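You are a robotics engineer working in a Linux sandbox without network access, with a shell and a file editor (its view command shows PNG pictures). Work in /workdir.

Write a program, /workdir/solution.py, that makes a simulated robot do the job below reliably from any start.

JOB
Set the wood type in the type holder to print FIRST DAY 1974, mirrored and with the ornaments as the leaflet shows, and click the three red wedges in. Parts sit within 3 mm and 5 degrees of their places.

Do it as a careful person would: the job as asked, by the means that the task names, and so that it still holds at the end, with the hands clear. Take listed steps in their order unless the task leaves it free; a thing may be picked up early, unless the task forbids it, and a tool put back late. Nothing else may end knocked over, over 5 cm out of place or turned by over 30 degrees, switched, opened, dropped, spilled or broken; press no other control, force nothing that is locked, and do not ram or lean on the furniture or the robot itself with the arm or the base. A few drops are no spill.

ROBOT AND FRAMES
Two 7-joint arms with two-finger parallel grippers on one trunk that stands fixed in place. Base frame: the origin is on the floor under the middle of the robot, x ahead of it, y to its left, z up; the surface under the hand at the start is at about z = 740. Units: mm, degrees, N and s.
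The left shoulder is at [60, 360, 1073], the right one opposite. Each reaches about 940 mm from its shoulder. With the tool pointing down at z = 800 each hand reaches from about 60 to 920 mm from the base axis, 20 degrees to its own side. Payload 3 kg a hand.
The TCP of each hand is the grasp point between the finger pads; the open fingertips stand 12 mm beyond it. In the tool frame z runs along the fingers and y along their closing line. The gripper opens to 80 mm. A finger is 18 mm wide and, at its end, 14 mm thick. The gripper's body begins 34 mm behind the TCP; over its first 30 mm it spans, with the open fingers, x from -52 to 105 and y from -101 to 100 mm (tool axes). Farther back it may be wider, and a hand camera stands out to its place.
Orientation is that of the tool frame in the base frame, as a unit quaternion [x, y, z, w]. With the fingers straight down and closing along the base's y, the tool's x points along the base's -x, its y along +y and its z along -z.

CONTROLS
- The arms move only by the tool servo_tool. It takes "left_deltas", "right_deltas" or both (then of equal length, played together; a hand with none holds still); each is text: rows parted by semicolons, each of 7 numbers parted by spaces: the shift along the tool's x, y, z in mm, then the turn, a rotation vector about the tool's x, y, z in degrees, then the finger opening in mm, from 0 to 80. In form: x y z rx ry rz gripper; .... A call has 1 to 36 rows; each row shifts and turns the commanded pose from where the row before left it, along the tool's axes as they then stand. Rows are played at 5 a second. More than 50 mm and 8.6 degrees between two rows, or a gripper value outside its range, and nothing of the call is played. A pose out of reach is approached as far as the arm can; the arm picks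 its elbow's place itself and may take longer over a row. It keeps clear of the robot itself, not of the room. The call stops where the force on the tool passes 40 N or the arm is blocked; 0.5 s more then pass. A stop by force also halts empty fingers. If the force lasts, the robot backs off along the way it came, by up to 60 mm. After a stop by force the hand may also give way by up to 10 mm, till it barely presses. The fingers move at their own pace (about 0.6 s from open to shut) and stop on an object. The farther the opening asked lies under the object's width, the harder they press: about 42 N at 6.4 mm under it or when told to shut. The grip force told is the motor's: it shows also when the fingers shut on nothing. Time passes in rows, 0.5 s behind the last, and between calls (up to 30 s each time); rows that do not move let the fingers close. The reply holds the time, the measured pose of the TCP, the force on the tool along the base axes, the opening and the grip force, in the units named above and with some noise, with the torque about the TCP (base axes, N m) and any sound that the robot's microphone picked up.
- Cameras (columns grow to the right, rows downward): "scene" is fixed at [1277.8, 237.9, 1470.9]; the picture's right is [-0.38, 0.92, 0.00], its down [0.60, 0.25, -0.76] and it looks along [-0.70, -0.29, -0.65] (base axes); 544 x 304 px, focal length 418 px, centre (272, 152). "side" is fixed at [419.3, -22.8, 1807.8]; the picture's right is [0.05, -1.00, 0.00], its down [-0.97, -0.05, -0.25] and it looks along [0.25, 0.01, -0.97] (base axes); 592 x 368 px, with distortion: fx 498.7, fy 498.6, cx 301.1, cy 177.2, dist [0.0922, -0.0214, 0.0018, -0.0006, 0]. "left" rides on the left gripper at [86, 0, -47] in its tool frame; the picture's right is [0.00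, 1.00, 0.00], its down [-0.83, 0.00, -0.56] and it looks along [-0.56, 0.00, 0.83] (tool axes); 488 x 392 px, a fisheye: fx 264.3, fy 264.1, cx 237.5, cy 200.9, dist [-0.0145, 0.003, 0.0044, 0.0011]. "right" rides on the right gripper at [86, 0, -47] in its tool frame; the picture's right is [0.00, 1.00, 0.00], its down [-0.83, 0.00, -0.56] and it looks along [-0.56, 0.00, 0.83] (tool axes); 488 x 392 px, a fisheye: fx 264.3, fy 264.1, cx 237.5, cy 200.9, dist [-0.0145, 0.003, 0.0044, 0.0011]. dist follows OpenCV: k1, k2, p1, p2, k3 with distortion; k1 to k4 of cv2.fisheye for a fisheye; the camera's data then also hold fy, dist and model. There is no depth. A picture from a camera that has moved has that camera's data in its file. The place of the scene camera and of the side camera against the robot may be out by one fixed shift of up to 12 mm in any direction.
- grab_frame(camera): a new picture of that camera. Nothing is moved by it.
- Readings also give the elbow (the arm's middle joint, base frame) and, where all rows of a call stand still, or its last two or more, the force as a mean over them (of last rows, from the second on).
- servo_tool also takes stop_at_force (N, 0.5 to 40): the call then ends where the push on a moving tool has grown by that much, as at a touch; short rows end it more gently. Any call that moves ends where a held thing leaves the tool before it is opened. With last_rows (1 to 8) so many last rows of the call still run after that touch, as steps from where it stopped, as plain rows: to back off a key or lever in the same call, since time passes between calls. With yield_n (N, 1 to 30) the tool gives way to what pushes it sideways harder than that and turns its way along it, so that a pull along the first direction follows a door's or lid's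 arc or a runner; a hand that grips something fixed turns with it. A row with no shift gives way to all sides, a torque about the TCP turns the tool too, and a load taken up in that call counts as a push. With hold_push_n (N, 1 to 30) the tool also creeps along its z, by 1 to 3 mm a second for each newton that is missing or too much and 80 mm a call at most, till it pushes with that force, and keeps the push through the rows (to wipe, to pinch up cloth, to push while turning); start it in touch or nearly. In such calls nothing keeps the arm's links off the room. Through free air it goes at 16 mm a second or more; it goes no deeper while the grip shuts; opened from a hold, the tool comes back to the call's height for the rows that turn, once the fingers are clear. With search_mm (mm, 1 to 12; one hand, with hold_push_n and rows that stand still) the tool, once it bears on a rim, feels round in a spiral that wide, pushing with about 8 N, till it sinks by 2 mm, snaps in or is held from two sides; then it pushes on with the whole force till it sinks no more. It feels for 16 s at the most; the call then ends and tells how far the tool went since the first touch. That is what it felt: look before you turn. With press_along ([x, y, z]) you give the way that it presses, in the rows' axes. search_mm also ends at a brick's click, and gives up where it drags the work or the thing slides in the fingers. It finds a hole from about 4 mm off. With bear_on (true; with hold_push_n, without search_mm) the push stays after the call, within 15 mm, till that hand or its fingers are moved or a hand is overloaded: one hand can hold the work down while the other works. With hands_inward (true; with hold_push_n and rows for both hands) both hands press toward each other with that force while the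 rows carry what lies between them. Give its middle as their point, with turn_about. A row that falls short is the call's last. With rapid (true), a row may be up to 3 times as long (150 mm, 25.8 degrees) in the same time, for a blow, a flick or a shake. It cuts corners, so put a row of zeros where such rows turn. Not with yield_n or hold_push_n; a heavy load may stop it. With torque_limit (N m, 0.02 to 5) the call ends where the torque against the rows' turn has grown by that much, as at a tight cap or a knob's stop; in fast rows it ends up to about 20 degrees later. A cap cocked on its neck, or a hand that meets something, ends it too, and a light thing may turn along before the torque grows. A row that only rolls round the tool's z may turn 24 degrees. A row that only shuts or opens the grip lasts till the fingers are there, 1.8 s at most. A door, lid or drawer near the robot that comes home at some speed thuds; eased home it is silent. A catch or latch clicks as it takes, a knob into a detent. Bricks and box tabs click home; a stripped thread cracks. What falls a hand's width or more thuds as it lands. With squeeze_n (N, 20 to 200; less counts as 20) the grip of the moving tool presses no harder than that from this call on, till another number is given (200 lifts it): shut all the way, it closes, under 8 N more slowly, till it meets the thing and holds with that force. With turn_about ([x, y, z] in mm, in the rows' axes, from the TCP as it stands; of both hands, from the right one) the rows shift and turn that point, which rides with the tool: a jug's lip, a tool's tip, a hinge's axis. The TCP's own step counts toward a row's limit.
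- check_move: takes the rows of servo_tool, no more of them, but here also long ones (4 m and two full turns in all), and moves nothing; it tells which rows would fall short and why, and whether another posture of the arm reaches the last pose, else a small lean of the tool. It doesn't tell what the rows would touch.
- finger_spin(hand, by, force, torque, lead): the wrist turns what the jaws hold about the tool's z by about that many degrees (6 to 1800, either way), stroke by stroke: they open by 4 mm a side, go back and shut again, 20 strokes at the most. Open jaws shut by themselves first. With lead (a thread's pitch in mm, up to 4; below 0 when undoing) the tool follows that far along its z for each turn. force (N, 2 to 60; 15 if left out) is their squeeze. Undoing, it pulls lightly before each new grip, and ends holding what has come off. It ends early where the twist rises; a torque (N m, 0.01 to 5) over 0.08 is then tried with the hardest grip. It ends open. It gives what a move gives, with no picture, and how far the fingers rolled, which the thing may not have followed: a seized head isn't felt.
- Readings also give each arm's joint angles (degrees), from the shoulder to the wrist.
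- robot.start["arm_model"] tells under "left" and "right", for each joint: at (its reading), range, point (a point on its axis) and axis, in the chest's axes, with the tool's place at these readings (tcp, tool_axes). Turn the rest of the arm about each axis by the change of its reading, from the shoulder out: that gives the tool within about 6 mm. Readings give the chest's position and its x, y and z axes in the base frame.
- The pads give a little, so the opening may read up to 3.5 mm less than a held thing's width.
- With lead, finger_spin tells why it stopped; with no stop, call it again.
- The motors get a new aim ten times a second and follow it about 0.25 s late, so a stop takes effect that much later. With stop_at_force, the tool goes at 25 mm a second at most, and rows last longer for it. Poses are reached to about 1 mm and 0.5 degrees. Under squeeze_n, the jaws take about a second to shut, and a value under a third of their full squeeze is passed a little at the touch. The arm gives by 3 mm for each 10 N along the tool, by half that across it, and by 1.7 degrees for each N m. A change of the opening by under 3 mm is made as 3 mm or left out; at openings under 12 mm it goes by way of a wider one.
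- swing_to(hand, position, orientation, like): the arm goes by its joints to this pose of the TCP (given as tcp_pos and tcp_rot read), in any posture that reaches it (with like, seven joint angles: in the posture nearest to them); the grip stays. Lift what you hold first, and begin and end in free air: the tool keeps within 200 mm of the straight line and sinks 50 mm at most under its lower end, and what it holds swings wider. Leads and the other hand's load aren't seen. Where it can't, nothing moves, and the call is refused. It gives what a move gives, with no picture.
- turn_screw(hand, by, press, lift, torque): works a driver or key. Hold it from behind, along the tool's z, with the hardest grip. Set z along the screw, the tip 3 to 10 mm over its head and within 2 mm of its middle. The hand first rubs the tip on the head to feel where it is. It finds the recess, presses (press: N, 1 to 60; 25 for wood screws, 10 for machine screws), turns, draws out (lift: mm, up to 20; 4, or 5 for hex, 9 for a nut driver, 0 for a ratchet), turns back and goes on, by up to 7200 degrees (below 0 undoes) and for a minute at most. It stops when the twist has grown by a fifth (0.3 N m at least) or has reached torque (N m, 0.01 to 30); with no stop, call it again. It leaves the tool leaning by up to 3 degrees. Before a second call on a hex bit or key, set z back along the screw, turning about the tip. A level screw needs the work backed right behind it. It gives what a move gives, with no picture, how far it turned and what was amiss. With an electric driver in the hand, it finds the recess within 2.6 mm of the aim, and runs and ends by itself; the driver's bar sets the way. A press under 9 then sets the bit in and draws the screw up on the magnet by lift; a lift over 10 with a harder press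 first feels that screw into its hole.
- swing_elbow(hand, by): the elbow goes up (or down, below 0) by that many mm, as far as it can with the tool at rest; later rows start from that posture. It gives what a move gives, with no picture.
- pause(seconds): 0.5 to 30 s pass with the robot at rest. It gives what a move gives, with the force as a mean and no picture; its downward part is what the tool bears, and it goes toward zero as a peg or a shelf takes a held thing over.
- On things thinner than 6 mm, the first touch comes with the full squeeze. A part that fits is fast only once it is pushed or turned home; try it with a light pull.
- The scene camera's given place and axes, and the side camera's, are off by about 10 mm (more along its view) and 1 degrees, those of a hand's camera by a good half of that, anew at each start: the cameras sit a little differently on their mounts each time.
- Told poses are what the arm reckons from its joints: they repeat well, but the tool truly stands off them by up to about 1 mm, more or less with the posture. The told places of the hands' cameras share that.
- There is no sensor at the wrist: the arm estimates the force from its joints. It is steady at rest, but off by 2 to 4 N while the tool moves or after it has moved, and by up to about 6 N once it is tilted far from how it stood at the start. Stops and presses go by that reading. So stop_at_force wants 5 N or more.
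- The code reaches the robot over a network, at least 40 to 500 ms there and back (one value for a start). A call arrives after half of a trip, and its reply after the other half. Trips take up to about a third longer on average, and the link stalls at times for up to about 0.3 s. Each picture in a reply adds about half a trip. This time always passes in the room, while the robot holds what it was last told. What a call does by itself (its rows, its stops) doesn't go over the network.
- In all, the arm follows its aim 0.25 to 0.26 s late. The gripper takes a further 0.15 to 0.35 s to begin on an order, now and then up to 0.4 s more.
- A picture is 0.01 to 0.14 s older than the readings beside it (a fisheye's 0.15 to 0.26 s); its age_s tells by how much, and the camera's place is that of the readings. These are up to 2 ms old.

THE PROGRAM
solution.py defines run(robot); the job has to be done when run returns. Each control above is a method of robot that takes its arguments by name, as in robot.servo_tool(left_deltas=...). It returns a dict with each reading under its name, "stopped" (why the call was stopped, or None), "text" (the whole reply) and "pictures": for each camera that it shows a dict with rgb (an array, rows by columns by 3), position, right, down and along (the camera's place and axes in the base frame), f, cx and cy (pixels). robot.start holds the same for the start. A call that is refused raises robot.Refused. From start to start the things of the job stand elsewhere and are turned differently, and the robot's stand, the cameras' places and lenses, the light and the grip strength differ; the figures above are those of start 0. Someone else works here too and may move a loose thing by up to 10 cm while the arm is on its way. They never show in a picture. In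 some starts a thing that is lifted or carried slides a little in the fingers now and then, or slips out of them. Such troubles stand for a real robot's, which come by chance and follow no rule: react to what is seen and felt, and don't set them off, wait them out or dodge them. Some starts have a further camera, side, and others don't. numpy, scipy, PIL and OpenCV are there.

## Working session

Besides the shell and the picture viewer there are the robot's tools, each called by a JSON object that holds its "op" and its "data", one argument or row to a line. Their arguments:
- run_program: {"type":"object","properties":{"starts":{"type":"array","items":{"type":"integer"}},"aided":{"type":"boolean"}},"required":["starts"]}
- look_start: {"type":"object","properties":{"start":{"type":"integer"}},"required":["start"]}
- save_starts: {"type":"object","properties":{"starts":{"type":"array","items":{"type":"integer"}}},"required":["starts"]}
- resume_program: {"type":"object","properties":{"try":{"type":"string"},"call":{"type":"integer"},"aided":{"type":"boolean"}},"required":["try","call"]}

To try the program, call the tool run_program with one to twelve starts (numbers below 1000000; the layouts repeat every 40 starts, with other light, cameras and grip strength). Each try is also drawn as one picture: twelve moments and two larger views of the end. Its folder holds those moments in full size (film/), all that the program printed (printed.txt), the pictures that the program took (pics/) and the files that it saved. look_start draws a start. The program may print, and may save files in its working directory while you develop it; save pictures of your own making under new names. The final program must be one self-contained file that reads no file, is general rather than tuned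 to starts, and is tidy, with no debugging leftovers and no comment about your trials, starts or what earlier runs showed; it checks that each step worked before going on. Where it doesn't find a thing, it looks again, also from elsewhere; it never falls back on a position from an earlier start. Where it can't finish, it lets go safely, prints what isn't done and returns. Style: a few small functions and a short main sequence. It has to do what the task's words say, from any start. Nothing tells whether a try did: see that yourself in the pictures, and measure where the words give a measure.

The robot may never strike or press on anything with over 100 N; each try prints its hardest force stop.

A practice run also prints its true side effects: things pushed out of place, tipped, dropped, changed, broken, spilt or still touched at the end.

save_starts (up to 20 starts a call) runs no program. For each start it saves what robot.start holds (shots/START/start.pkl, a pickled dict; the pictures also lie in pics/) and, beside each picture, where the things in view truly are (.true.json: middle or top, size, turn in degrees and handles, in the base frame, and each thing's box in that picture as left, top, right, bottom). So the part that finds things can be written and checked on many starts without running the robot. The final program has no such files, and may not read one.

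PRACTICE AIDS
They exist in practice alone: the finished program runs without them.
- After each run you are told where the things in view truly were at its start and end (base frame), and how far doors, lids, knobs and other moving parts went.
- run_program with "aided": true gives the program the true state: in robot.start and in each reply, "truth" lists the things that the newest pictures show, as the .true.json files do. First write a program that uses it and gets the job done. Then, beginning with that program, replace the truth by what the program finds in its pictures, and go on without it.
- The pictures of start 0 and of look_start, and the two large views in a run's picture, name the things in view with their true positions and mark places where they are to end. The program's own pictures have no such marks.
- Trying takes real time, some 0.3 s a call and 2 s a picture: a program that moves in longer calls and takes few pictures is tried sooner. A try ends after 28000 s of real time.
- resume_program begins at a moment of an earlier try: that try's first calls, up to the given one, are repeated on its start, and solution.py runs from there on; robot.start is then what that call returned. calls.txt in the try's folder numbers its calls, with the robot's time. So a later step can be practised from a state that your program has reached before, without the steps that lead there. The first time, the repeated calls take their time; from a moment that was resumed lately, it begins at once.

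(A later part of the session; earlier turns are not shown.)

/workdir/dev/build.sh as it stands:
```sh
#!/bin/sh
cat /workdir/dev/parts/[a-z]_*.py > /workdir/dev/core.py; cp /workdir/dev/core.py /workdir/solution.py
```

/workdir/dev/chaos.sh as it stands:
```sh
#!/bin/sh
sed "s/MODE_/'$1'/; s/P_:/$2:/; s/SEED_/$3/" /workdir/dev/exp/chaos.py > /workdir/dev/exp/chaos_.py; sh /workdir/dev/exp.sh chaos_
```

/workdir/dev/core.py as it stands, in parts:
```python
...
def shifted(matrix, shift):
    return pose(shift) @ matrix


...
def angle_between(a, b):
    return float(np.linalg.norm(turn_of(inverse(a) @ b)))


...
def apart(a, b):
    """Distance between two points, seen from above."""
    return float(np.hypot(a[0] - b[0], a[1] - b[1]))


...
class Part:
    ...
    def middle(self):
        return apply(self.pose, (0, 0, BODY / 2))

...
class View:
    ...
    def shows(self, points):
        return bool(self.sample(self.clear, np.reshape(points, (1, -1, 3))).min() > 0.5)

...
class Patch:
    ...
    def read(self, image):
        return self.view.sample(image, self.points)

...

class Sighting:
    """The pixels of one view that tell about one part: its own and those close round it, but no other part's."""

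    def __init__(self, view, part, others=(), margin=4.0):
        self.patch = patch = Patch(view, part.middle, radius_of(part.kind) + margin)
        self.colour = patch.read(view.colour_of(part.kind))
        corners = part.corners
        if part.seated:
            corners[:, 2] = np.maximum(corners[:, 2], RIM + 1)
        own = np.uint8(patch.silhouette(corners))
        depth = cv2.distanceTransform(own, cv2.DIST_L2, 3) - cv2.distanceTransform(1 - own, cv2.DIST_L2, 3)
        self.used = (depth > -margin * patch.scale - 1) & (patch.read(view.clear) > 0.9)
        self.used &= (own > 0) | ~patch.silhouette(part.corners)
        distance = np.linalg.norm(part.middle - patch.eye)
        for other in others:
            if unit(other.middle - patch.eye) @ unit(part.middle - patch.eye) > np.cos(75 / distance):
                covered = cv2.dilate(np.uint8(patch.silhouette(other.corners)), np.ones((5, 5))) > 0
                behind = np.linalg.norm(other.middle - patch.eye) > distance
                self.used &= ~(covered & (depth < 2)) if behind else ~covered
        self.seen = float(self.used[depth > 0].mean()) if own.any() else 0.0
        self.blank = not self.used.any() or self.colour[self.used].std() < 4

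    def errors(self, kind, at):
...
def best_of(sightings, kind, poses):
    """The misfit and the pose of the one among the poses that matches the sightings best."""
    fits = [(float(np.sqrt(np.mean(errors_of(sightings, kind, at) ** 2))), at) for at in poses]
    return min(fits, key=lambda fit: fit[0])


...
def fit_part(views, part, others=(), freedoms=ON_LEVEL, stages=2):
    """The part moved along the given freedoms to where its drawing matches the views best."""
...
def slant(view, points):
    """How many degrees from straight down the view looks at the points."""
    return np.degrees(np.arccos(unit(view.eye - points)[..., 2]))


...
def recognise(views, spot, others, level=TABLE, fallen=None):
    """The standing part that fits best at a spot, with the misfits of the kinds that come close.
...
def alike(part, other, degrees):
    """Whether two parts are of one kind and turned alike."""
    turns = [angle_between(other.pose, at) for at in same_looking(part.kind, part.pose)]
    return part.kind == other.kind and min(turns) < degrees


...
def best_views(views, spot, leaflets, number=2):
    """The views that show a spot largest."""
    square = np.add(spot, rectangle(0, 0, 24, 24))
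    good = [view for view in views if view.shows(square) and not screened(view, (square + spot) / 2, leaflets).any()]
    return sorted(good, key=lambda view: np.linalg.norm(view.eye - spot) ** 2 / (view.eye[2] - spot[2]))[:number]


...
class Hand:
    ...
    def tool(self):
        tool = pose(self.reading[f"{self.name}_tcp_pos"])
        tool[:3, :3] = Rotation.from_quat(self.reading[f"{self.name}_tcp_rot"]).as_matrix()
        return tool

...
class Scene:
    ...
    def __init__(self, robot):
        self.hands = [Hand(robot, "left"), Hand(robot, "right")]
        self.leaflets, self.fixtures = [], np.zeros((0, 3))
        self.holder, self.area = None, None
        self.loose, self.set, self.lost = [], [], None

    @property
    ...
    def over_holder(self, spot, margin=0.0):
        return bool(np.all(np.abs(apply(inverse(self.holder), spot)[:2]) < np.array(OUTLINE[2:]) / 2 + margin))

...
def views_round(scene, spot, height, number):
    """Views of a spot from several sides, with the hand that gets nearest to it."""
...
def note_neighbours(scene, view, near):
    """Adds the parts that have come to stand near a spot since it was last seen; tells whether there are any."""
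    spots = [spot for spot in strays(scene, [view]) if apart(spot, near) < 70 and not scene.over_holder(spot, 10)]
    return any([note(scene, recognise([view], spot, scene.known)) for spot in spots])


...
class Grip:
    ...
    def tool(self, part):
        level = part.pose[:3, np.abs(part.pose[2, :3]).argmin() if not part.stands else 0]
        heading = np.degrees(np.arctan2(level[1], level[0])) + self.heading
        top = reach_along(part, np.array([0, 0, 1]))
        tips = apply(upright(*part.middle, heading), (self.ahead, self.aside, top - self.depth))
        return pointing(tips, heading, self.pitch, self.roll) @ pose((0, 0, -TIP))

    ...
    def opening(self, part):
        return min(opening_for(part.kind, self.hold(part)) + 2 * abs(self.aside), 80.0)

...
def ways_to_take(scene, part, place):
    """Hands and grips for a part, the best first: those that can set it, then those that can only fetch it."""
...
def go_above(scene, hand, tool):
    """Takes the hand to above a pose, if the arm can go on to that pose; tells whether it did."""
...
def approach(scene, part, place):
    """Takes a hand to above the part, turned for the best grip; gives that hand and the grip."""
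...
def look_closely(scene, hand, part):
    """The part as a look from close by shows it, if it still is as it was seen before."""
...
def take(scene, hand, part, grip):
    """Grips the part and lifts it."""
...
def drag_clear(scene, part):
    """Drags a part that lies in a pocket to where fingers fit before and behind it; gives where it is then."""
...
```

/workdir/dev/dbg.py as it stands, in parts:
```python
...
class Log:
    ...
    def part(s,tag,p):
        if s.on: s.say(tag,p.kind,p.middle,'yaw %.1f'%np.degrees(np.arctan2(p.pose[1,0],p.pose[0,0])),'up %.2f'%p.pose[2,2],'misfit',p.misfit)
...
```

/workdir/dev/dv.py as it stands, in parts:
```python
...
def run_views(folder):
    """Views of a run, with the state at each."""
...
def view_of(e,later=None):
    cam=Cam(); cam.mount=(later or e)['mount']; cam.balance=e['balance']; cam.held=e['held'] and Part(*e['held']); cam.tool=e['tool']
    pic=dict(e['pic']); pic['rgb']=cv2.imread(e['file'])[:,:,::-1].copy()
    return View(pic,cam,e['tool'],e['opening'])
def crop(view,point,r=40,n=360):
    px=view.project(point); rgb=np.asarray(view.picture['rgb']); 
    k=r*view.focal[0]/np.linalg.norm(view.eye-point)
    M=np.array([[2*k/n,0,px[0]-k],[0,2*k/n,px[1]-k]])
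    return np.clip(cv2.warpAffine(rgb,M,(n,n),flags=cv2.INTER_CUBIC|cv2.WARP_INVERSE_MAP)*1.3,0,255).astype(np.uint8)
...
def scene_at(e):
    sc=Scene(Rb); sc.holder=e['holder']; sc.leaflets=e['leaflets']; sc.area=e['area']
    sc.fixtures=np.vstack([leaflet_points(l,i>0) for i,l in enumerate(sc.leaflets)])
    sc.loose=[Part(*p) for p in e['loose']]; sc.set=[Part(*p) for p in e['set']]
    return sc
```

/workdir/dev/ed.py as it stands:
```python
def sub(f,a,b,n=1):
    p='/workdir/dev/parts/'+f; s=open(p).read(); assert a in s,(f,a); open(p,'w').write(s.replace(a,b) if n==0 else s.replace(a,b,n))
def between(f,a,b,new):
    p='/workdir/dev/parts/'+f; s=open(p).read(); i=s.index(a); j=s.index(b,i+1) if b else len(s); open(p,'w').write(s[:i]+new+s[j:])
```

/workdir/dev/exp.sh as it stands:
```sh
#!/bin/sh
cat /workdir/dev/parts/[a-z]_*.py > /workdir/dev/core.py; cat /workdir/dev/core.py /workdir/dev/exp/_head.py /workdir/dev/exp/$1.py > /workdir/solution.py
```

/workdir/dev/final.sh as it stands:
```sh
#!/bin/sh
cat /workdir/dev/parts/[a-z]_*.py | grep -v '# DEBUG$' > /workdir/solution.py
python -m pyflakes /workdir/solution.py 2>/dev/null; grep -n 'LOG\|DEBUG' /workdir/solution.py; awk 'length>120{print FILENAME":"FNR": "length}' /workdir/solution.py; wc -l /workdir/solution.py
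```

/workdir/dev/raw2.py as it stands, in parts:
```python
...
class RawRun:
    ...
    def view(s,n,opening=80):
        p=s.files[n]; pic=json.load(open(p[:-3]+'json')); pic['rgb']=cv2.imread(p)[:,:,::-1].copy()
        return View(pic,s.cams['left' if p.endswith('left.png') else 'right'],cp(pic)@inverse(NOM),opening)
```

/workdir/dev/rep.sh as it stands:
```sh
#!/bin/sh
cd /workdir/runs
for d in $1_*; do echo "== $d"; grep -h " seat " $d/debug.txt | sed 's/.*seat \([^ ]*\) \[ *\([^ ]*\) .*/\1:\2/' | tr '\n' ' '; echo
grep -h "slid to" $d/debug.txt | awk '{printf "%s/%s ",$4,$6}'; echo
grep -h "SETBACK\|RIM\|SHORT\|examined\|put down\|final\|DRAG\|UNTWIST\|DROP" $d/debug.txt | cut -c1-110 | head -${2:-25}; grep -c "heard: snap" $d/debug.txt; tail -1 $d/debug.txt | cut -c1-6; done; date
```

View /workdir/view/a.png

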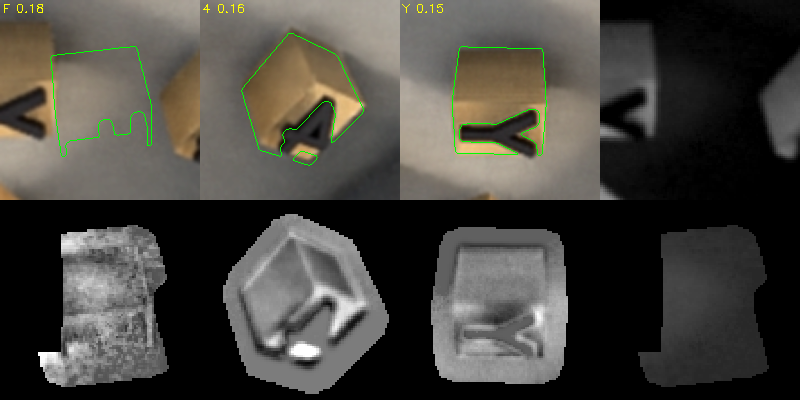

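```bash
cd /workdir/dev; ls -d /workdir/runs/04[0-5]*/views.pkl | wc -l; cat > t101.py <<'EOF'
from dv import *
rng=np.random.default_rng(0)
def sat(v,p,others):
    s=Sighting(v,p,others)
    if s.seen<=.3 or not s.used.any(): return None
    return np.percentile((s.colour/(s.patch.read(v.grey)+10))[s.used],85), s.colour[s.used].std()
for f in sorted(glob.glob('/workdir/runs/04[0-8]*/views.pkl'))[int(sys.argv[1])::2]:
    E=run_views(os.path.dirname(f)); real=[];bare=[];held=[];seat=[];far=[]
    first=next(i for i,e in enumerate(E) if e['loose'])
    for i,e in enumerate(E):
        if i<first:
            if 2<=i<20 and i%2:
                v=view_of(e,next(x for x in E[first:] if x['hand']==e['hand'])); sc=scene_at(E[first])
                for p in sc.loose:
                    if v in best_views([v],p.middle,sc.leaflets) and np.linalg.norm(v.eye-p.middle)<300 and (x:=sat(v,p,[o for o in sc.known if o is not p])): far.append(x)
            continue
        if i%2: continue
        v=view_of(e); sc=scene_at(e)
        for p in sc.loose:
            if np.linalg.norm(v.eye-p.middle)<170 and v.shows(p.middle):
                if x:=sat(v,p,[o for o in sc.known if o is not p]): real.append(x)
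                a=rng.uniform(0,6.3); q=Part('F',shifted(p.pose,(24*np.cos(a),24*np.sin(a),0)))
                if p.kind not in('waves','horn') and not sc.over_holder(q.middle,15) and (x:=sat(v,q,sc.known)): bare.append(x)
        if e['held']:
            if x:=sat(v,Part(e['held'][0],e['tool']@e['held'][1]),sc.known): held.append(x)
        ps=sc.seated
        if ps and np.linalg.norm(v.eye-ps[-1].middle)<170 and v.shows(ps[-1].middle) and (x:=sat(v,ps[-1],ps[:-1])): seat.append(x)
    def q(a,k): return np.sort(np.array(a)[:,0])[k].round(2) if len(a)>3 else None
    print(f.split('/')[3],'real',q(real,[0,1,len(real)//2]),'far',q(far,[0,1]),'held',q(held,[0]),'seat',q(seat,[0]),'bare',q(bare,[len(bare)//2,-2,-1]),flush=True)
EOF
(OMP_NUM_THREADS=1 timeout 560 python t101.py 0 > /tmp/a0.txt 2>&1 &  OMP_NUM_THREADS=1 timeout 560 python t101.py 1 > /tmp/a1.txt 2>&1; wait); cat /tmp/a0.txt /tmp/a1.txt | sort
```

```text
23
040_start144 real [0.4  0.4  0.49] far None held [0.49] seat [0.41] bare [0.02 0.49 0.49]
041_start147 real [0.42 0.43 0.49] far [0.38 0.38] held [0.49] seat [0.44] bare [0.02 0.04 0.1 ]
041_start148 real [0.39 0.41 0.46] far [0.35 0.37] held [0.44] seat [0.38] bare [0.01 0.05 0.09]
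041_start150 real [0.4  0.4  0.45] far [0.38 0.38] held [0.5] seat [0.21] bare [0.02 0.15 0.3 ]
041_start186 real [0.4  0.4  0.48] far [0.35 0.35] held [0.47] seat [0.31] bare [0.   0.3  0.45]
042_start151 real [0.4  0.42 0.46] far [0.36 0.36] held [0.5] seat [0.33] bare [0.02 0.43 0.45]
042_start154 real [0.4  0.4  0.47] far [0.35 0.35] held [0.43] seat [0.25] bare [0.   0.44 0.59]
042_start155 real [0.36 0.4  0.47] far [0.34 0.36] held [0.45] seat [0.39] bare [0.01 0.04 0.04]
042_start157 real [0.38 0.43 0.5 ] far [0.36 0.39] held [0.44] seat [0.44] bare [0.03 0.19 0.2 ]
042_start158 real [0.41 0.43 0.47] far [0.35 0.36] held [0.46] seat [0.24] bare [0.02 0.4  0.6 ]
042_start161 real [0.37 0.39 0.49] far [0.35 0.36] held [0.49] seat [0.46] bare [0.02 0.38 0.46]
042_start162 real [0.41 0.43 0.5 ] far [0.32 0.37] held [0.51] seat [0.42] bare [0.01 0.04 0.04]
042_start184 real [0.4  0.41 0.47] far [0.34 0.37] held [0.45] seat [0.45] bare [0.02 0.52 0.55]
044_start1002 real [0.41 0.41 0.48] far [0.33 0.37] held [0.48] seat [0.42] bare [0.02 0.45 0.52]
044_start1005 real [0.38 0.4  0.57] far [0.3  0.34] held [0.48] seat [0.36] bare [0.03 0.26 0.28]
045_start1011 real [0.42 0.43 0.51] far [0.33 0.34] held [0.44] seat [0.4] bare [0.04 0.08 0.24]
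045_start1012 real [0.44 0.44 0.52] far [0.38 0.39] held [0.48] seat [0.34] bare [0.02 0.06 0.36]
045_start1013 real [0.4  0.42 0.48] far [0.37 0.38] held [0.5] seat [0.38] bare [0.02 0.05 0.13]
045_start1014 real [0.39 0.41 0.46] far [0.33 0.34] held [0.49] seat [0.28] bare [0.01 0.1  0.16]
045_start1015 real [0.41 0.42 0.51] far [0.35 0.36] held [0.48] seat [0.46] bare [0.02 0.27 0.4 ]
045_start1016 real [0.4  0.43 0.54] far [0.36 0.37] held [0.47] seat [0.46] bare [0.01 0.09 0.6 ]
045_start1017 real [0.41 0.43 0.48] far [0.38 0.39] held [0.47] seat [0.45] bare [0.03 0.4  0.43]
045_start1018 real [0.39 0.41 0.48] far [0.35 0.38] held [0.48] seat [0.41] bare [0.01 0.05 0.06]
048_start1040 real [0.01 0.33 0.48] far [0.33 0.36] held None seat [0.32] bare [0.05 0.47 0.48]
```

```bash
cd /workdir/dev; grep -n "def examine" -A16 parts/f_scene.py; grep -n "def approach" -A36 parts/h*.py; grep -n "def fetch(" -A8 parts/h*.py; cat ed.py
```

```text
268:def examine(scene, spot, kind):
269-    """Looks at a spot from close by, and notes the part that stands there, or else a fallen one of this kind."""
270-    scene.loose = [part for part in scene.loose if apart(part.middle, spot) > 12]
271-    views = best_views(views_round(scene, spot, 90, 3), spot, scene.leaflets, 3)
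272-    levels = [FLOOR, RIM, FLOOR + FACE] * scene.over_holder(spot, 8) + [TABLE] * (not scene.over_holder(spot, -8))
273-    if views:
274-        fits = [recognise(views, spot, scene.known, level, kind) for level in levels]
275-        fits.append(recognise(views, spot, scene.known) if TABLE in levels else next_in_row(scene, views))
276-        best = best_part(fits)
277-        LOG.part("examined", best)  # DEBUG
278-        note(scene, leaning(views, best, scene.known), sure=True)
279-
280-
281-def strays(scene, views):
282-    """The spots where these views show a part that isn't known."""
283-    known = scene.known + [carried(hand) for hand in scene.hands if hand.held]
284-    return [spot for level in (TABLE, RIM) for spot in coloured_spots(views, scene.leaflets, known, level)
14:def approach(scene, part, place):
15-    """Takes a hand to above the part, turned for the best grip; gives that hand and the grip."""
16-    for _, hand, grip in ways_to_take(scene, part, place):
17-        hand.opening = grip.opening(part)
18-        LOG.say("approach", part.kind, hand.name, grip)  # DEBUG
19-        if go_above(scene, hand, grip.tool(part)):
20-            return hand, grip
21-    scene.loose.remove(part)
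22-    scene.lost = part.middle
23-    scene.lost = drag_clear(scene, part)
24-    raise Setback(f"the {part.kind} can't be gripped where it is")
25-
26-
27-def look_closely(scene, hand, part):
28-    """The part as a look from close by shows it, if it still is as it was seen before."""
29-    view = hand.look()
30-    scene.loose.remove(part)
31-    scene.lost = part.middle
32-    if part.stands and not part.seated and slant(view, part.middle) < 58:
33-        seen = recognise([view], part.middle, scene.known, part.level)
34-    elif part.sure:
35-        seen = fit_part([view], part, scene.known)
36-    else:
37-        examine(scene, part.middle, part.kind)
38-        raise Setback("the part's face can't be read from there")
39-    if not note(scene, seen, sure=True) or not alike(seen, part, 20) or apart(seen.middle, part.middle) > 8:
40-        raise Setback(f"the {part.kind} isn't as it was seen before")
41-    note_neighbours(scene, view, seen.middle)
42-    seen.pose = min(same_looking(seen.kind, seen.pose), key=lambda at: angle_between(part.pose, at))
43-    return seen
44-
45-
46-def between_pads(part, width):
47-    """A gripped part in the tool's frame, turned flat against the pads if the opening tells that it has."""
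48-    axis = np.abs(part.pose[1, :3]).argmax()
49-    turn = Rotation.align_vectors([(0, np.sign(part.pose[1, axis]), 0)], [part.pose[:3, axis]])[0]
50-    flat = width < (*KINDS[part.kind][:2], FACE)[axis] + 0.5
73:def fetch(scene, part, place):
74-    """Takes a part up for a place; gives the hand that holds it."""
75-    hand, grip = approach(scene, part, place)
76-    take(scene, hand, look_closely(scene, hand, part), grip)
77-    return hand
78-
79-
80-def measure_hold(scene, hand, view):
81-    """Finds how the part sits in the fingers now; it may have slid."""
def sub(f,a,b,n=1):
    p='/workdir/dev/parts/'+f; s=open(p).read(); assert a in s,(f,a); open(p,'w').write(s.replace(a,b) if n==0 else s.replace(a,b,n))
def between(f,a,b,new):
    p='/workdir/dev/parts/'+f; s=open(p).read(); i=s.index(a); j=s.index(b,i+1) if b else len(s); open(p,'w').write(s[:i]+new+s[j:])
```

```bash
cd /workdir/dev; ls parts; python - <<'EOF'
from ed import *
import glob,os
def where(s): return [os.path.basename(f) for f in glob.glob('parts/*.py') if s in open(f).read()][0]
f=where('class Sighting')
sub(f,'''        self.blank = not self.used.any() or self.colour[self.used].std() < 4
''','''        saturation = (self.colour / (patch.read(view.grey) + 10))[self.used]
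        self.blank = not self.used.any() or self.colour[self.used].std() < 4 or np.percentile(saturation, 90) < 0.15
''')
f=where('def examine')
sub(f,'''def examine(scene, spot, kind):''','''def gone(scene, views, part):
    """Whether the views that show a known part's place all show it empty."""
    sightings = [Sighting(view, part, [other for other in scene.known if other is not part]) for view in views]
    verdicts = [sighting.blank for sighting in sightings if sighting.seen > 0.5]
    return len(verdicts) > 1 and all(verdicts)


def examine(scene, spot, kind):''')
sub(f,'''    views = best_views(views_round(scene, spot, 90, 3), spot, scene.leaflets, 3)
''','''    views = best_views(views_round(scene, spot, 90, 3), spot, scene.leaflets, 3)
    [LOG.part("GONE", p) for p in scene.loose if apart(p.middle, spot) < 70 and gone(scene, views, p)]  # DEBUG
    scene.loose = [part for part in scene.loose if apart(part.middle, spot) > 70 or not gone(scene, views, part)]
''')
sub(f,'''        self.loose, self.set, self.lost = [], [], None
''','''        self.loose, self.set, self.lost, self.tried = [], [], None, []
''')
f=where('def approach')
between(f,'def approach','    scene.loose.remove(part)','''def approach(scene, part, place):
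    """Takes a hand to above the part, turned for the best grip that hasn't failed twice; gives hand and grip."""
    for _, hand, grip in ways_to_take(scene, part, place):
        hand.opening, tool = grip.opening(part), grip.tool(part)
        failures = sum(apart(at[:3, 3], tool[:3, 3]) < 15 and angle_between(at, tool) < 15 for at in scene.tried)
        LOG.say("approach", part.kind, hand.name, grip, failures)  # DEBUG
        if failures < 2 and go_above(scene, hand, tool):
            scene.tried.append(tool)
            return hand, grip
''')
sub(f,'''    scene.lost = part.middle
    scene.lost = drag_clear(scene, part)
''','''    scene.lost, scene.tried = part.middle, []
    scene.lost = drag_clear(scene, part)
''')
sub(f,'''    scene.lost = part.middle
    if part.stands and not part.seated and slant(view, part.middle) < 58:
        seen = recognise([view], part.middle, scene.known, part.level)
    elif part.sure:
        seen = fit_part([view], part, scene.known)
    else:
''','''    scene.lost, seen = part.middle, fit_part([view], part, scene.known)
    if part.stands and not part.seated and slant(view, part.middle) < 58:
        read = recognise([view], part.middle, scene.known, part.level)
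        seen = seen if part.sure and not alike(read, part, 20) and seen.misfit < read.misfit + 0.03 else read
    elif not part.sure:
''')
sub(f,'''    take(scene, hand, look_closely(scene, hand, part), grip)
    return hand
''','''    take(scene, hand, look_closely(scene, hand, part), grip)
    scene.tried = []
    return hand
''')
EOF
sh final.sh; python unused.py; sh build.sh; sed -i 's/|DROP"/|DROP\\|GONE"/' rep.sh
cat > t102.py <<'EOF'
from dv import *
E={e['n']:e for e in run_views('/workdir/runs/048_start1040')}
sc=scene_at(E[64]); ph=sc.loose[-1]
vs=[view_of(E[n]) for n in (67,68,69)]
print([(p.kind,gone(sc,vs,p)) for p in sc.loose if apart(p.middle,(718,192))<70])
sc.loose.pop(); print('neighbours',note_neighbours(sc,view_of(E[63]),np.array([718,192,750.])))
y=sc.loose.pop(); r=recognise([view_of(E[64])],y.middle,sc.known); print(r.kind,r.misfit,r.rivals)
EOF
python t102.py
```

```text
a_things.py
b_view.py
c_find.py
d_parts.py
e_hand.py
f_scene.py
g_plan.py
h_job.py
1838 /workdir/solution.py
def run
undefined set()
longest [(27, 'fit_holder'), (21, 'rim_in_view'), (20, 'find_leaflet'), (19, 'suspects'), (19, 'look_round'), (19, '__init__')]
[('star', False), ('4', False), ('7', False), ('9', False), ('Y', False), ('F', True)]
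neighbours False
Y 0.15337777568440056 {'1': 0.23867434253246111, 'star': 0.22066848951184595, 'T': 0.1990380569279521, 'A': 0.18555793795209, 'Y': 0.15337777568440056}
```

```bash
cd /workdir/dev; cp -r parts parts_049; sh chaos.sh holder 0.3 7; tail -3 /workdir/solution.py
```

```text
def run(robot):
    Scene.rng=np.random.default_rng(int(sum(robot.start['left_tcp_pos']))+7)
    _run(robot)
```

{"op": "run_program", "data": {
  "starts": [240,223,229,236]
}}

```text
start 240: the program ran to its end; ended at 1984 s after 869 calls; force stops 0; side effects: none; picture: runs/049_start240/film.png
truly, at the start (base frame, mm): type holder middle [708.0, 3.0, 751.0], turned -91.0 degrees; letter f type middle [584.0, 51.0, 752.0], turned -4.0 degrees; letter i type middle [475.0, 44.0, 752.0], turned -118.0 degrees; letter r type middle [745.0, 303.0, 752.0], turned 5.0 degrees; letter s type middle [566.0, -271.0, 752.0], turned -5.0 degrees; letter t type middle [803.0, 129.0, 752.0], turned -130.0 degrees; letter d type middle [660.0, -381.0, 752.0], turned -9.0 degrees; letter a type middle [777.0, -339.0, 752.0], turned -36.0 degrees; letter y type middle [718.0, 192.0, 752.0], turned -141.0 degrees; post horn type middle [870.0, -339.0, 752.0], turned -11.0 degrees; star type middle [658.0, 370.0, 752.0], turned -152.0 degrees; figure one type middle [729.0, -192.0, 752.0], turned 69.0 degrees; figure nine type middle [669.0, 217.0, 752.0], turned 168.0 degrees; figure seven type middle [775.0, 202.0, 752.0], turned 65.0 degrees; figure four type middle [742.0, 147.0, 752.0], turned -80.0 degrees; star type middle [667.0, 162.0, 752.0], turned -108.0 degrees
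truly, at the end (base frame, mm): type holder middle [708.0, 3.0, 751.0], turned -91.0 degrees; letter f type middle [741.0, -56.0, 762.0], turned -91.0 degrees; letter i type middle [742.0, -44.0, 762.0], turned -91.0 degrees; letter r type middle [742.0, -32.0, 762.0], turned -91.0 degrees; letter s type middle [742.0, -17.0, 762.0], turned 89.0 degrees; letter t type middle [742.0, -2.0, 762.0], turned -91.0 degrees; letter d type middle [708.0, -61.0, 762.0], turned -91.0 degrees; letter a type middle [708.0, -44.0, 762.0], turned -91.0 degrees; letter y type middle [708.0, -27.0, 762.0], turned -91.0 degrees; post horn type middle [708.0, -3.0, 762.0], turned -91.0 degrees; star type middle [674.0, -63.0, 762.0], turned -91.0 degrees; figure one type middle [675.0, -49.0, 762.0], turned -91.0 degrees; figure nine type middle [674.0, -36.0, 762.0], turned -91.0 degrees; figure seven type middle [675.0, -22.0, 762.0], turned -91.0 degrees; figure four type middle [675.0, -7.0, 762.0], turned -90.0 degrees; star type middle [675.0, 9.0, 762.0], turned -90.0 degrees
While setting the F: dropped.
While setting the I: dropped.
While setting the S: dropped.
While setting the T: dropped.
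While setting the D: dropped.
While setting the horn: the arm falls short.
While setting the horn: the arm falls short.
While setting the star: dropped.
While setting the 1: dropped.
While setting the 9: dropped.
While setting the 4: dropped.
While setting the wedge: dropped.
The type is set and the three wedges have clicked in.

start 223: the program ran to its end; ended at 2606 s after 1251 calls; force stops 0; side effects: none; picture: runs/049_start223/film.png
truly, at the start (base frame, mm): type holder middle [685.0, -13.0, 751.0], turned -93.0 degrees; letter f type middle [789.0, -274.0, 752.0], turned 92.0 degrees; letter i type middle [796.0, 154.0, 752.0], turned -176.0 degrees; letter r type middle [453.0, 241.0, 752.0], turned -81.0 degrees; letter s type middle [738.0, -355.0, 752.0], turned -84.0 degrees; letter t type middle [538.0, 110.0, 752.0], turned 160.0 degrees; letter d type middle [511.0, -21.0, 752.0], turned -101.0 degrees; letter a type middle [814.0, -315.0, 752.0], turned 55.0 degrees; letter y type middle [721.0, 344.0, 752.0], turned 145.0 degrees; post horn type middle [571.0, -265.0, 752.0], turned 27.0 degrees; star type middle [623.0, 181.0, 752.0], turned -121.0 degrees; figure one type middle [622.0, -130.0, 752.0], turned -4.0 degrees; figure nine type middle [607.0, 247.0, 752.0], turned 0.0 degrees; figure seven type middle [794.0, -113.0, 752.0], turned -38.0 degrees; figure four type middle [796.0, 61.0, 752.0], turned 163.0 degrees; star type middle [560.0, -14.0, 752.0], turned -135.0 degrees
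truly, at the end (base frame, mm): type holder middle [685.0, -13.0, 751.0], turned -93.0 degrees; letter f type middle [715.0, -72.0, 762.0], turned -93.0 degrees; letter i type middle [715.0, -60.0, 762.0], turned 86.0 degrees; letter r type middle [716.0, -48.0, 762.0], turned -93.0 degrees; letter s type middle [717.0, -33.0, 762.0], turned -93.0 degrees; letter t type middle [718.0, -18.0, 762.0], turned -93.0 degrees; letter d type middle [681.0, -76.0, 762.0], turned -93.0 degrees; letter a type middle [682.0, -60.0, 762.0], turned -93.0 degrees; letter y type middle [683.0, -43.0, 762.0], turned -94.0 degrees; post horn type middle [685.0, -18.0, 762.0], turned -94.0 degrees; star type middle [652.0, -5.0, 762.0], turned 86.0 degrees; figure one type middle [649.0, -63.0, 762.0], turned -94.0 degrees; figure nine type middle [650.0, -51.0, 762.0], turned -94.0 degrees; figure seven type middle [650.0, -36.0, 762.0], turned -94.0 degrees; figure four type middle [651.0, -21.0, 762.0], turned -94.0 degrees; star type middle [647.0, -77.0, 762.0], turned -94.0 degrees
While setting the F: dropped.
While setting the I: dropped.
While setting the R: dropped.
While setting the Y: dropped.
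While setting the 9: dropped.
While setting the 7: dropped.
While setting the 4: dropped.
While setting the 4: the 4 isn't as it was seen before.
While setting the star: dropped.
While setting the wedge: the wedge isn't as it was seen before.
While setting the wedge: the wedge isn't as it was seen before.
While setting the wedge: the fingers haven't got the part.
While setting the wedge: the wedge isn't as it was seen before.
While setting the wedge: the part's face can't be read from there.
While setting the wedge: dropped.
While setting the wedge: the fingers haven't got the part.
While setting the wedge: the wedge isn't as it was seen before.
While setting the wedge: the wedge isn't as it was seen before.
While setting the wedge: the wedge isn't as it was seen before.
While setting the wedge: the wedge isn't as it was seen before.
While setting the wedge: the wedge isn't as it was seen before.
While setting the wedge: the fingers haven't got the part.
While setting the wedge: the wedge isn't as it was seen before.
While setting the wedge: the wedge isn't as it was seen before.
While setting the wedge: the wedge isn't as it was seen before.
While setting the wedge: the fingers haven't got the part.
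While setting the wedge: the wedge isn't as it was seen before.
While setting the wedge: the fingers haven't got the part.
While setting the wedge: the wedge isn't as it was seen before.
While setting the wedge: the fingers haven't got the part.
While setting the wedge: the wedge isn't as it was seen before.
While setting the wedge: the fingers haven't got the part.
While setting the wedge: the wedge isn't as it was seen before.
While setting the wedge: dropped.
Not done: setting the wedge has failed. Still to be set: ['wedge']

start 229: the program ran to its end; ended at 1568 s after 759 calls; force stops 0; side effects: none; picture: runs/049_start229/film.png
truly, at the start (base frame, mm): type holder middle [574.0, 2.0, 751.0], turned 169.0 degrees; letter f type middle [575.0, -190.0, 752.0], turned -71.0 degrees; letter i type middle [776.0, 46.0, 752.0], turned 117.0 degrees; letter r type middle [668.0, 236.0, 752.0], turned 97.0 degrees; letter s type middle [776.0, -243.0, 752.0], turned -55.0 degrees; letter t type middle [714.0, 110.0, 752.0], turned 80.0 degrees; letter d type middle [753.0, -93.0, 752.0], turned 168.0 degrees; letter a type middle [824.0, 88.0, 752.0], turned -71.0 degrees; letter y type middle [749.0, 233.0, 752.0], turned -30.0 degrees; post horn type middle [702.0, -156.0, 752.0], turned -83.0 degrees; star type middle [647.0, 403.0, 752.0], turned 127.0 degrees; figure one type middle [648.0, -189.0, 752.0], turned 50.0 degrees; figure nine type middle [789.0, 386.0, 752.0], turned 150.0 degrees; figure seven type middle [590.0, 109.0, 752.0], turned -30.0 degrees; figure four type middle [817.0, 336.0, 752.0], turned -165.0 degrees; star type middle [687.0, 171.0, 752.0], turned 169.0 degrees
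truly, at the end (base frame, mm): type holder middle [574.0, 2.0, 751.0], turned 169.0 degrees; letter f type middle [512.0, -20.0, 762.0], turned 169.0 degrees; letter i type middle [523.0, -23.0, 762.0], turned 169.0 degrees; letter r type middle [535.0, -25.0, 762.0], turned 169.0 degrees; letter s type middle [549.0, -28.0, 762.0], turned 169.0 degrees; letter t type middle [564.0, -30.0, 762.0], turned 169.0 degrees; letter d type middle [512.0, 14.0, 762.0], turned 169.0 degrees; letter a type middle [528.0, 10.0, 762.0], turned 169.0 degrees; letter y type middle [544.0, 7.0, 762.0], turned 169.0 degrees; post horn type middle [569.0, 3.0, 762.0], turned 169.0 degrees; star type middle [586.0, 33.0, 762.0], turned 169.0 degrees; figure one type middle [529.0, 44.0, 762.0], turned 169.0 degrees; figure nine type middle [542.0, 42.0, 762.0], turned 169.0 degrees; figure seven type middle [556.0, 40.0, 762.0], turned 169.0 degrees; figure four type middle [570.0, 37.0, 762.0], turned 169.0 degrees; star type middle [515.0, 48.0, 762.0], turned 169.0 degrees
While setting the F: dropped.
While setting the T: dropped.
While setting the T: the T isn't as it was seen before.
While setting the A: dropped.
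While setting the wedge: dropped.
While setting the wedge: dropped.
The type is set and the three wedges have clicked in.

start 236: the program ran to its end; ended at 1956 s after 807 calls; force stops 0; side effects: none; picture: runs/049_start236/film.png
truly, at the start (base frame, mm): type holder middle [756.0, 118.0, 751.0], turned -87.0 degrees; letter f type middle [642.0, 29.0, 752.0], turned -47.0 degrees; letter i type middle [790.0, 244.0, 752.0], turned -118.0 degrees; letter r type middle [595.0, 418.0, 752.0], turned 136.0 degrees; letter s type middle [624.0, 208.0, 752.0], turned 148.0 degrees; letter t type middle [659.0, 139.0, 752.0], turned 92.0 degrees; letter d type middle [693.0, -149.0, 752.0], turned -11.0 degrees; letter a type middle [848.0, -27.0, 752.0], turned -152.0 degrees; letter y type middle [889.0, 397.0, 752.0], turned -13.0 degrees; post horn type middle [532.0, 90.0, 752.0], turned 156.0 degrees; star type middle [817.0, 503.0, 752.0], turned 32.0 degrees; figure one type middle [692.0, 240.0, 752.0], turned -99.0 degrees; figure nine type middle [599.0, 324.0, 752.0], turned 89.0 degrees; figure seven type middle [855.0, 162.0, 752.0], turned 55.0 degrees; figure four type middle [639.0, 278.0, 752.0], turned -129.0 degrees; star type middle [848.0, 307.0, 752.0], turned -124.0 degrees
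truly, at the end (base frame, mm): type holder middle [756.0, 118.0, 751.0], turned -87.0 degrees; letter f type middle [793.0, 62.0, 762.0], turned -87.0 degrees; letter i type middle [793.0, 73.0, 762.0], turned -87.0 degrees; letter r type middle [792.0, 86.0, 762.0], turned -87.0 degrees; letter s type middle [791.0, 101.0, 762.0], turned 94.0 degrees; letter t type middle [790.0, 116.0, 762.0], turned -86.0 degrees; letter d type middle [760.0, 55.0, 762.0], turned -87.0 degrees; letter a type middle [759.0, 71.0, 762.0], turned -87.0 degrees; letter y type middle [758.0, 88.0, 762.0], turned -87.0 degrees; post horn type middle [757.0, 113.0, 762.0], turned -87.0 degrees; star type middle [727.0, 50.0, 762.0], turned 93.0 degrees; figure one type middle [726.0, 63.0, 762.0], turned -87.0 degrees; figure nine type middle [725.0, 76.0, 762.0], turned -87.0 degrees; figure seven type middle [724.0, 90.0, 762.0], turned -87.0 degrees; figure four type middle [724.0, 105.0, 762.0], turned -87.0 degrees; star type middle [722.0, 121.0, 762.0], turned 93.0 degrees
While setting the R: the R has slipped out of the fingers.
While setting the R: dropped.
While setting the T: dropped.
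While setting the star: dropped.
While setting the 7: dropped.
While setting the 4: dropped.
While setting the star: dropped.
While setting the wedge: dropped.
The type is set and the three wedges have clicked in.
```

```bash
cd /workdir/dev; sh final.sh; cd /workdir/runs/049_start223; n=$(grep -n "heard: snap" debug.txt | sed -n 1p | cut -d: -f1); tail -n +$n debug.txt | grep -v "  move\| holder \[" | sed 's/ elbow.*//; s/Grip(heading=/(/; s/pitch=\|roll=\|depth=\|ahead=\|aside=//g; s/\(\.[0-9]\)[0-9]*/\1/g' | awk '/ view /{v=$3; next} {print "v" v, $0}' | cut -c1-95 | head -90
```

```text
1838 /workdir/solution.py
v163 2998 slid to -0.1 z -0.4
v163 2999 approach wedge left (180, 0, 0, 4.2, 0.0, 0.0) 0
v164 3002 note wedge [ 585.6 -149.5  750.2 ] yaw 120.3 up 1.0 misfit 0.1
v164 3002 SETBACK the wedge isn't as it was seen before
v165 3015 slid to -0.2 z -0.4
v165 3069 approach wedge right (269.9, -39.5, -0.0, 7.3, 4.4, 0.3) 0
v166 3122 note wedge [ 587.1 -157.6   750.2 ] yaw 9.5 up 1.0 misfit 0.1
v166 3122 SETBACK the wedge isn't as it was seen before
v167 3155 slid to 0.0 z -0.3
v167 3158 approach wedge right (0, -39, 0, 7.5, 2, 0.0) 0
v168 3171 note wedge [ 587.6 -158.3  750.2 ] yaw 0.5 up 1.0 misfit 0.1
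v168 3180 SETBACK the fingers haven't got the part
v169 3196 slid to -0.5 z 0.0
v169 3198 approach wedge right (180, 23, 0, 5, -3, 0.0) 0
v170 3207 note wedge [ 582.7 -159.4  750.2 ] yaw 6.6 up 1.0 misfit 0.1
v170 3207 SETBACK the wedge isn't as it was seen before
v171 3226 slid to 0.2 z -0.1
v171 3228 approach wedge right (180, 23, 0, 7.5, -3, 0.0) 0
v175 3254 examined wedge [ 877.4 -267.3   750.2 ] yaw 13.0 up 1.0 misfit 0.0
v175 3254 note wedge [ 878.1 -267.2  749.3 ] yaw 12.6 up 1.0 misfit 0.0
v175 3254 SETBACK the part's face can't be read from there
v176 3271 slid to 0.5 z -0.3
v176 3273 approach wedge right (0, 23, 0, 7.5, -3, 0.0) 1
v177 3278 note wedge [ 878.4 -267.1  749.3 ] yaw 12.6 up 1.0 misfit 0.0
v178 3290 hold wedge change [-0.7  0.2 -0. ] [-0.  0. -0.] misfit 0.0
v178 3290 hold wedge change [-0.8  0.2   0.1 ] [ 0.  -0.7  0. ] misfit 0.0
v178 3291 put down [560.   0. 740.] tilt 0.0 tool tilt 20.5
v179 3305
v179 3312 slid to -0.5 z -0.1
v179 3313 approach wedge left (180, 0, 0, 4.2, 0.0, 0.0) 0
v180 3316 note wedge [560.2  -0.1 750.2 ] yaw 80.8 up 1.0 misfit 0.0
v180 3325 SETBACK dropped
v185 3356 examined wedge [712.2  14.5 772.2 ] yaw 77.8 up 1.0 misfit 0.0
v185 3356 note wedge [712.8  14.6 771.1 ] yaw 78.1 up 1.0 misfit 0.0
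v185 3356 approach wedge right (0, 0, 0, 4.2, 0.0, 0.0) 0
v186 3367 note wedge [713.3  16.2 770.8] yaw 78.6 up 1.0 misfit 0.0
v186 3372 aim 8.3 drop 7.7
v186 3373
v187 3375 hold wedge change [ 0.5  0.1 -0.  ] [-0. -0.  0.] misfit 0.0
v187 3375 hold wedge change [-0.1  0.1  0.6] [ 0.   -0.1 -0.  ] misfit 0.0
v187 3375 aim 8.3 drop 7.7
v188 3383 seat wedge [-0.0 -0.1 -0.  ] yaw -0.4 misfit 0.0
v190 3407 slid to -0.4 z -0.5
v190 3409 approach wedge left (0, 0, 0, 4.2, 0.0, 0.0) 0
v191 3413 note wedge [ 571.3 -158.5  750.2 ] yaw 0.5 up 1.0 misfit 0.1
v191 3416 SETBACK the fingers haven't got the part
v191 3418
v192 3428 slid to 0.0 z -0.5
v192 3429 approach wedge left (180, 0, 0, 4.2, 0.0, 0.0) 0
v193 3432 note wedge [ 582.1 -158.6  750.2 ] yaw -5.9 up 1.0 misfit 0.1
v193 3432 SETBACK the wedge isn't as it was seen before
v194 3442 slid to 0.3 z -0.0
v194 3443 approach wedge left (0, 0, 0, 4.2, 0.0, 0.0) 1
v195 3448 note wedge [ 571.9 -158.0  750.2 ] yaw 0.9 up 1.0 misfit 0.1
v195 3448 SETBACK the wedge isn't as it was seen before
v196 3459 slid to 0.7 z -0.0
v196 3461 approach wedge left (180, 0, 0, 4.2, 0.0, 0.0) 1
v197 3465 note wedge [ 582.0 -158.6  750.2 ] yaw -5.5 up 1.0 misfit 0.1
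v197 3465 SETBACK the wedge isn't as it was seen before
v198 3474 slid to 0.6 z -0.2
v198 3476 approach wedge left (0, 0, 0, 4.2, 0.0, 0.0) 2
v198 3476 approach wedge left (180, 0, 0, 4.2, 0.0, 0.0) 2
v198 3476 approach wedge right (0, 0, 0, 4.2, 0.0, 0.0) 2
v198 3476 approach wedge right (180, 0, 0, 4.2, 0.0, 0.0) 2
v198 3476 approach wedge left (0, 8, 0, 3.6, 0.0, 0.0) 2
v198 3476 approach wedge left (180, -8, 0, 3.6, 0.0, 0.0) 2
v198 3476 approach wedge right (0, 8, 0, 3.6, 0.0, 0.0) 2
v198 3476 approach wedge right (0, -8, 0, 3.6, 0.0, 0.0) 2
v198 3476 approach wedge left (180, 8, 0, 3.6, 0.0, 0.0) 2
v198 3476 approach wedge left (0, -8, 0, 3.6, 0.0, 0.0) 2
v198 3476 approach wedge right (180, 8, 0, 3.6, 0.0, 0.0) 2
v198 3476 approach wedge right (180, -8, 0, 3.6, 0.0, 0.0) 2
v198 3476 approach wedge right (90, 0, 0, 7.5, 0, 0.0) 0
v199 3482 note wedge [ 577.1 -164.4   750.2 ] yaw 84.8 up 1.0 misfit 0.1
v199 3482 SETBACK the wedge isn't as it was seen before
v200 3493 slid to -0.2 z -0.6
v200 3494 approach wedge left (180, 0, 0, 4.2, 0.0, 0.0) 0
v201 3497 note wedge [ 577.4 -154.    750.2 ] yaw 86.9 up 1.0 misfit 0.1
v201 3497 SETBACK the wedge isn't as it was seen before
v202 3507 slid to 0.3 z -0.5
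v202 3508 approach wedge left (180, 0, 0, 4.2, 0.0, 0.0) 1
v203 3511 note wedge [ 577.0 -155.0  750.2 ] yaw 86.4 up 1.0 misfit 0.1
v203 3515 SETBACK the fingers haven't got the part
v204 3524 slid to -0.4 z -0.0
v204 3525 approach wedge left (180, 0, 0, 4.2, 0.0, 0.0) 2
v204 3525 approach wedge right (0, 0, 0, 4.2, 0.0, 0.0) 1
v205 3530 note wedge [ 576.7 -164.3  750.2 ] yaw 85.5 up 1.0 misfit 0.1
v205 3530 SETBACK the wedge isn't as it was seen before
v206 3541 slid to 0.3 z 0.1
v206 3542 approach wedge left (180, 0, 0, 4.2, 0.0, 0.0) 2
```

```bash
cd /workdir/dev; cat > t103.py <<'EOF'
from dv import *
E={e['n']:e for e in run_views('/workdir/runs/049_start223')}
first=next(n for n in E if E[n]['loose'])
print([(p[0],Part(*p).middle.round(1).tolist(),round(p[2],2)) for p in E[first]['loose'] if p[0]=='wedge'])
ns=(164,166,168,170,191,193,199,201)
ims=[crop(view_of(E[n]),np.array([578,-158,748.]),32,200) for n in ns]
cv2.imwrite('/workdir/view/a.png',np.vstack([np.hstack(ims[:4]),np.hstack(ims[4:])])[:,:,::-1])
EOF
python t103.py; grep -n "wedge" /workdir/runs/049_start223/debug.txt | grep "note" | head -8 | cut -c1-90;  tail -40 /workdir/runs/049_start223/debug.txt | grep -v "  move" | cut -c1-110 | tail -12
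```

```text
[('wedge', [490.1, -358.6, 750.2], 0.04), ('wedge', [578.2, -136.3, 750.2], 0.06), ('wedge', [877.3, -267.6, 750.2], 0.06)]
84: 137 note wedge [ 490.09 -358.65  750.2 ] yaw 63.4 up 1.00 misfit 0.04
85: 137 note wedge [ 578.25 -136.34  750.2 ] yaw 89.3 up 1.00 misfit 0.06
86: 138 note wedge [ 877.28 -267.62  750.2 ] yaw -165.3 up 1.00 misfit 0.06
581:1534 note wedge [ 574.87 -158.06  750.2 ] yaw -0.4 up 1.00 misfit 0.15
989:2923 note wedge [ 490.09 -359.82  750.2 ] yaw 63.4 up 1.00 misfit 0.05
1034:3002 note wedge [ 585.61 -149.56  750.2 ] yaw 120.3 up 1.00 misfit 0.18
1055:3122 note wedge [ 587.15 -157.6   750.2 ] yaw 9.5 up 1.00 misfit 0.16
1074:3171 note wedge [ 587.64 -158.31  750.2 ] yaw 0.5 up 1.00 misfit 0.16
3919 approach wedge left Grip(heading=180, pitch=0, roll=0, depth=5, ahead=0, aside=0.0) 2
3963 approach wedge left Grip(heading=270.00197284317477, pitch=-0.0008203435854383656, roll=-3.29108243990461
3963 approach wedge right Grip(heading=269.9943977140365, pitch=0.001852551141233505, roll=0.00154562547327041
3963 approach wedge right Grip(heading=-0.0009257733129797163, pitch=0.0027055338309942556, roll=-0.0047373990
3963 approach wedge right Grip(heading=90.00046463829526, pitch=-0.006573076714957438, roll=-0.001320432014501
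3963 approach wedge left Grip(heading=180.00094835559, pitch=-0.00011949206423977898, roll=0.00070376228031299
3963 approach wedge left Grip(heading=90.00043911511253, pitch=-0.0018835893352111555, roll=-0.000450701964804
3963 approach wedge left Grip(heading=-19.274782823559566, pitch=-0.015677057320242938, roll=-0.01991794702572
3981 view 230 left elbow [197.9, 141.1, 1272.0]
3981 note wedge [558.54  -0.59 750.2 ] yaw 84.0 up 1.00 misfit 0.14
3993 DROP wedge holder [713.22 -40.53 796.5 ] [25.49 30.23 34.53]
3993 SETBACK dropped
```

View /workdir/view/a.png

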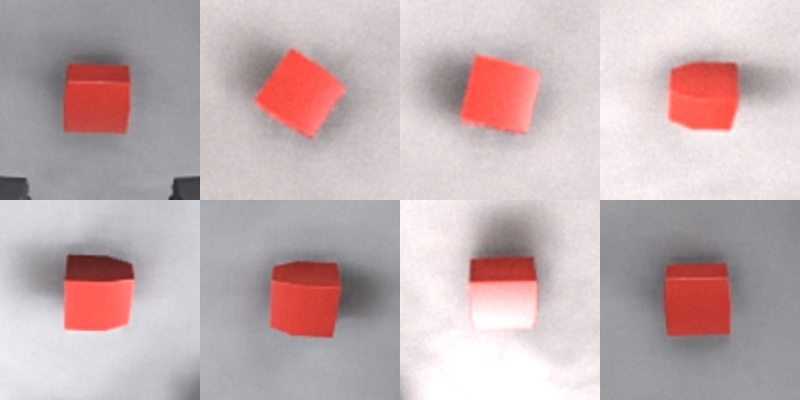

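```bash
cd /workdir/dev; cat > t104.py <<'EOF'
from dv import *
E=run_views('/workdir/runs/049_start223')
first=next(e['n'] for e in E if e['loose'])
w=[Part(*p) for p in E[first]['loose'] if p[0]=='wedge'][1]
last=None; out=[]
for e in E[first:130]:
    v=view_of(e)
    if np.linalg.norm(v.eye-w.middle)<300 and v.shows(w.corners):
        s=Sighting(v,w); m=best_of([s],'wedge',[w.pose])[0]; out.append((e['n'],round(m,2)))
print(out)
EOF
python t104.py; sed -n '1,581p' /workdir/runs/049_start223/debug.txt | grep " view \|approach\|DROP\|put down" | sed 's/ elbow.*//; s/Grip(heading=/(/; s/pitch=\|roll=\|depth=\|ahead=\|aside=//g; s/\(\.[0-9]\)[0-9]*/\1/g' | awk '/ view /{v=$3; next} {print "v" v, $0}' | cut -c1-90 | tail -24
```

```text
[(31, 0.06), (32, 0.06), (34, 0.05), (35, 0.07), (36, 0.07), (43, 0.06), (52, 0.06), (55, 0.06), (82, 0.13), (85, 0.07), (88, 0.08), (92, 0.57), (93, 0.59), (94, 0.7), (95, 0.61), (96, 0.43), (97, 0.58), (106, 0.52), (109, 0.33), (116, 0.36), (117, 0.57), (119, 0.53), (121, 0.36), (123, 0.38), (124, 0.37), (126, 0.3), (129, 0.58)]
v35  298 approach F right (180, 0, 0, 4.2, 3.0, 0.0) 0
v38  386 approach I left (0, 0, 0, 4.2, -4.5, 0.0) 0
v39  429 DROP I holder [676.9  50.5 793.6 ] [-62.2 -12.1  31.1]
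v44  491 approach I right (0, 0, 0, 4.2, 4.5, 0.0) 0
v47  541 approach R right (180, 0, 0, 4.2, 2.0, 0.0) 0
v48  579 DROP R holder [703.4  47.9 794.1 ] [-61.8  14.6  32.1]
v53  645 approach R left (180, 23, 0, 2.5, -3, 0.0) 0
v55  696 put down [ 500.   -100.    741.9] tilt 11.0 tool tilt 56.1
v55  714 approach R right (180, 0, 0, 4.2, 2.0, 0.0) 0
v58  766 approach S right (0, 0, 0, 4.2, 2.3, 0.0) 0
v61  810 approach T right (180, 0, 0, 4.2, 1.7, 0.0) 0
v64  878 approach D right (180, 0, 0, 4.2, 0.0, 0.0) 0
v67  931 approach A right (270, 0, 0, 7.5, 0, 0.0) 0
v69  979 put down [500.  40. 740.] tilt 0.0 tool tilt 0.0
v69  995 approach A right (180, 0, 0, 4.2, 0.0, 0.0) 0
v72 1033 approach Y left (270, 0, 0, 7.5, 0, 0.0) 0
v73 1083 DROP Y holder [730.7  44.3 795.7 ] [-60.1  42.1  33.4]
v78 1146 approach Y right (180, 0, 0, 4.2, 0.0, 0.0) 0
v81 1240 approach horn right (180, 0, 0, 4.2, -0.0, 0.0) 0
v84 1283 approach star right (0, 0, 0, 4.2, 0.0, 0.0) 0
v87 1330 approach 1 right (180, 0, 0, 4.2, 0.0, 0.0) 0
v90 1385 approach 9 left (0, 0, 0, 4.2, 0.0, 0.0) 0
v91 1427 DROP 9 holder [630.6 -89.6 792.7 ] [ 79.7 -49.3  30.2]
v96 1514 approach 9 right (90, 0, 0, 7.5, 0, 0.0) 0
```

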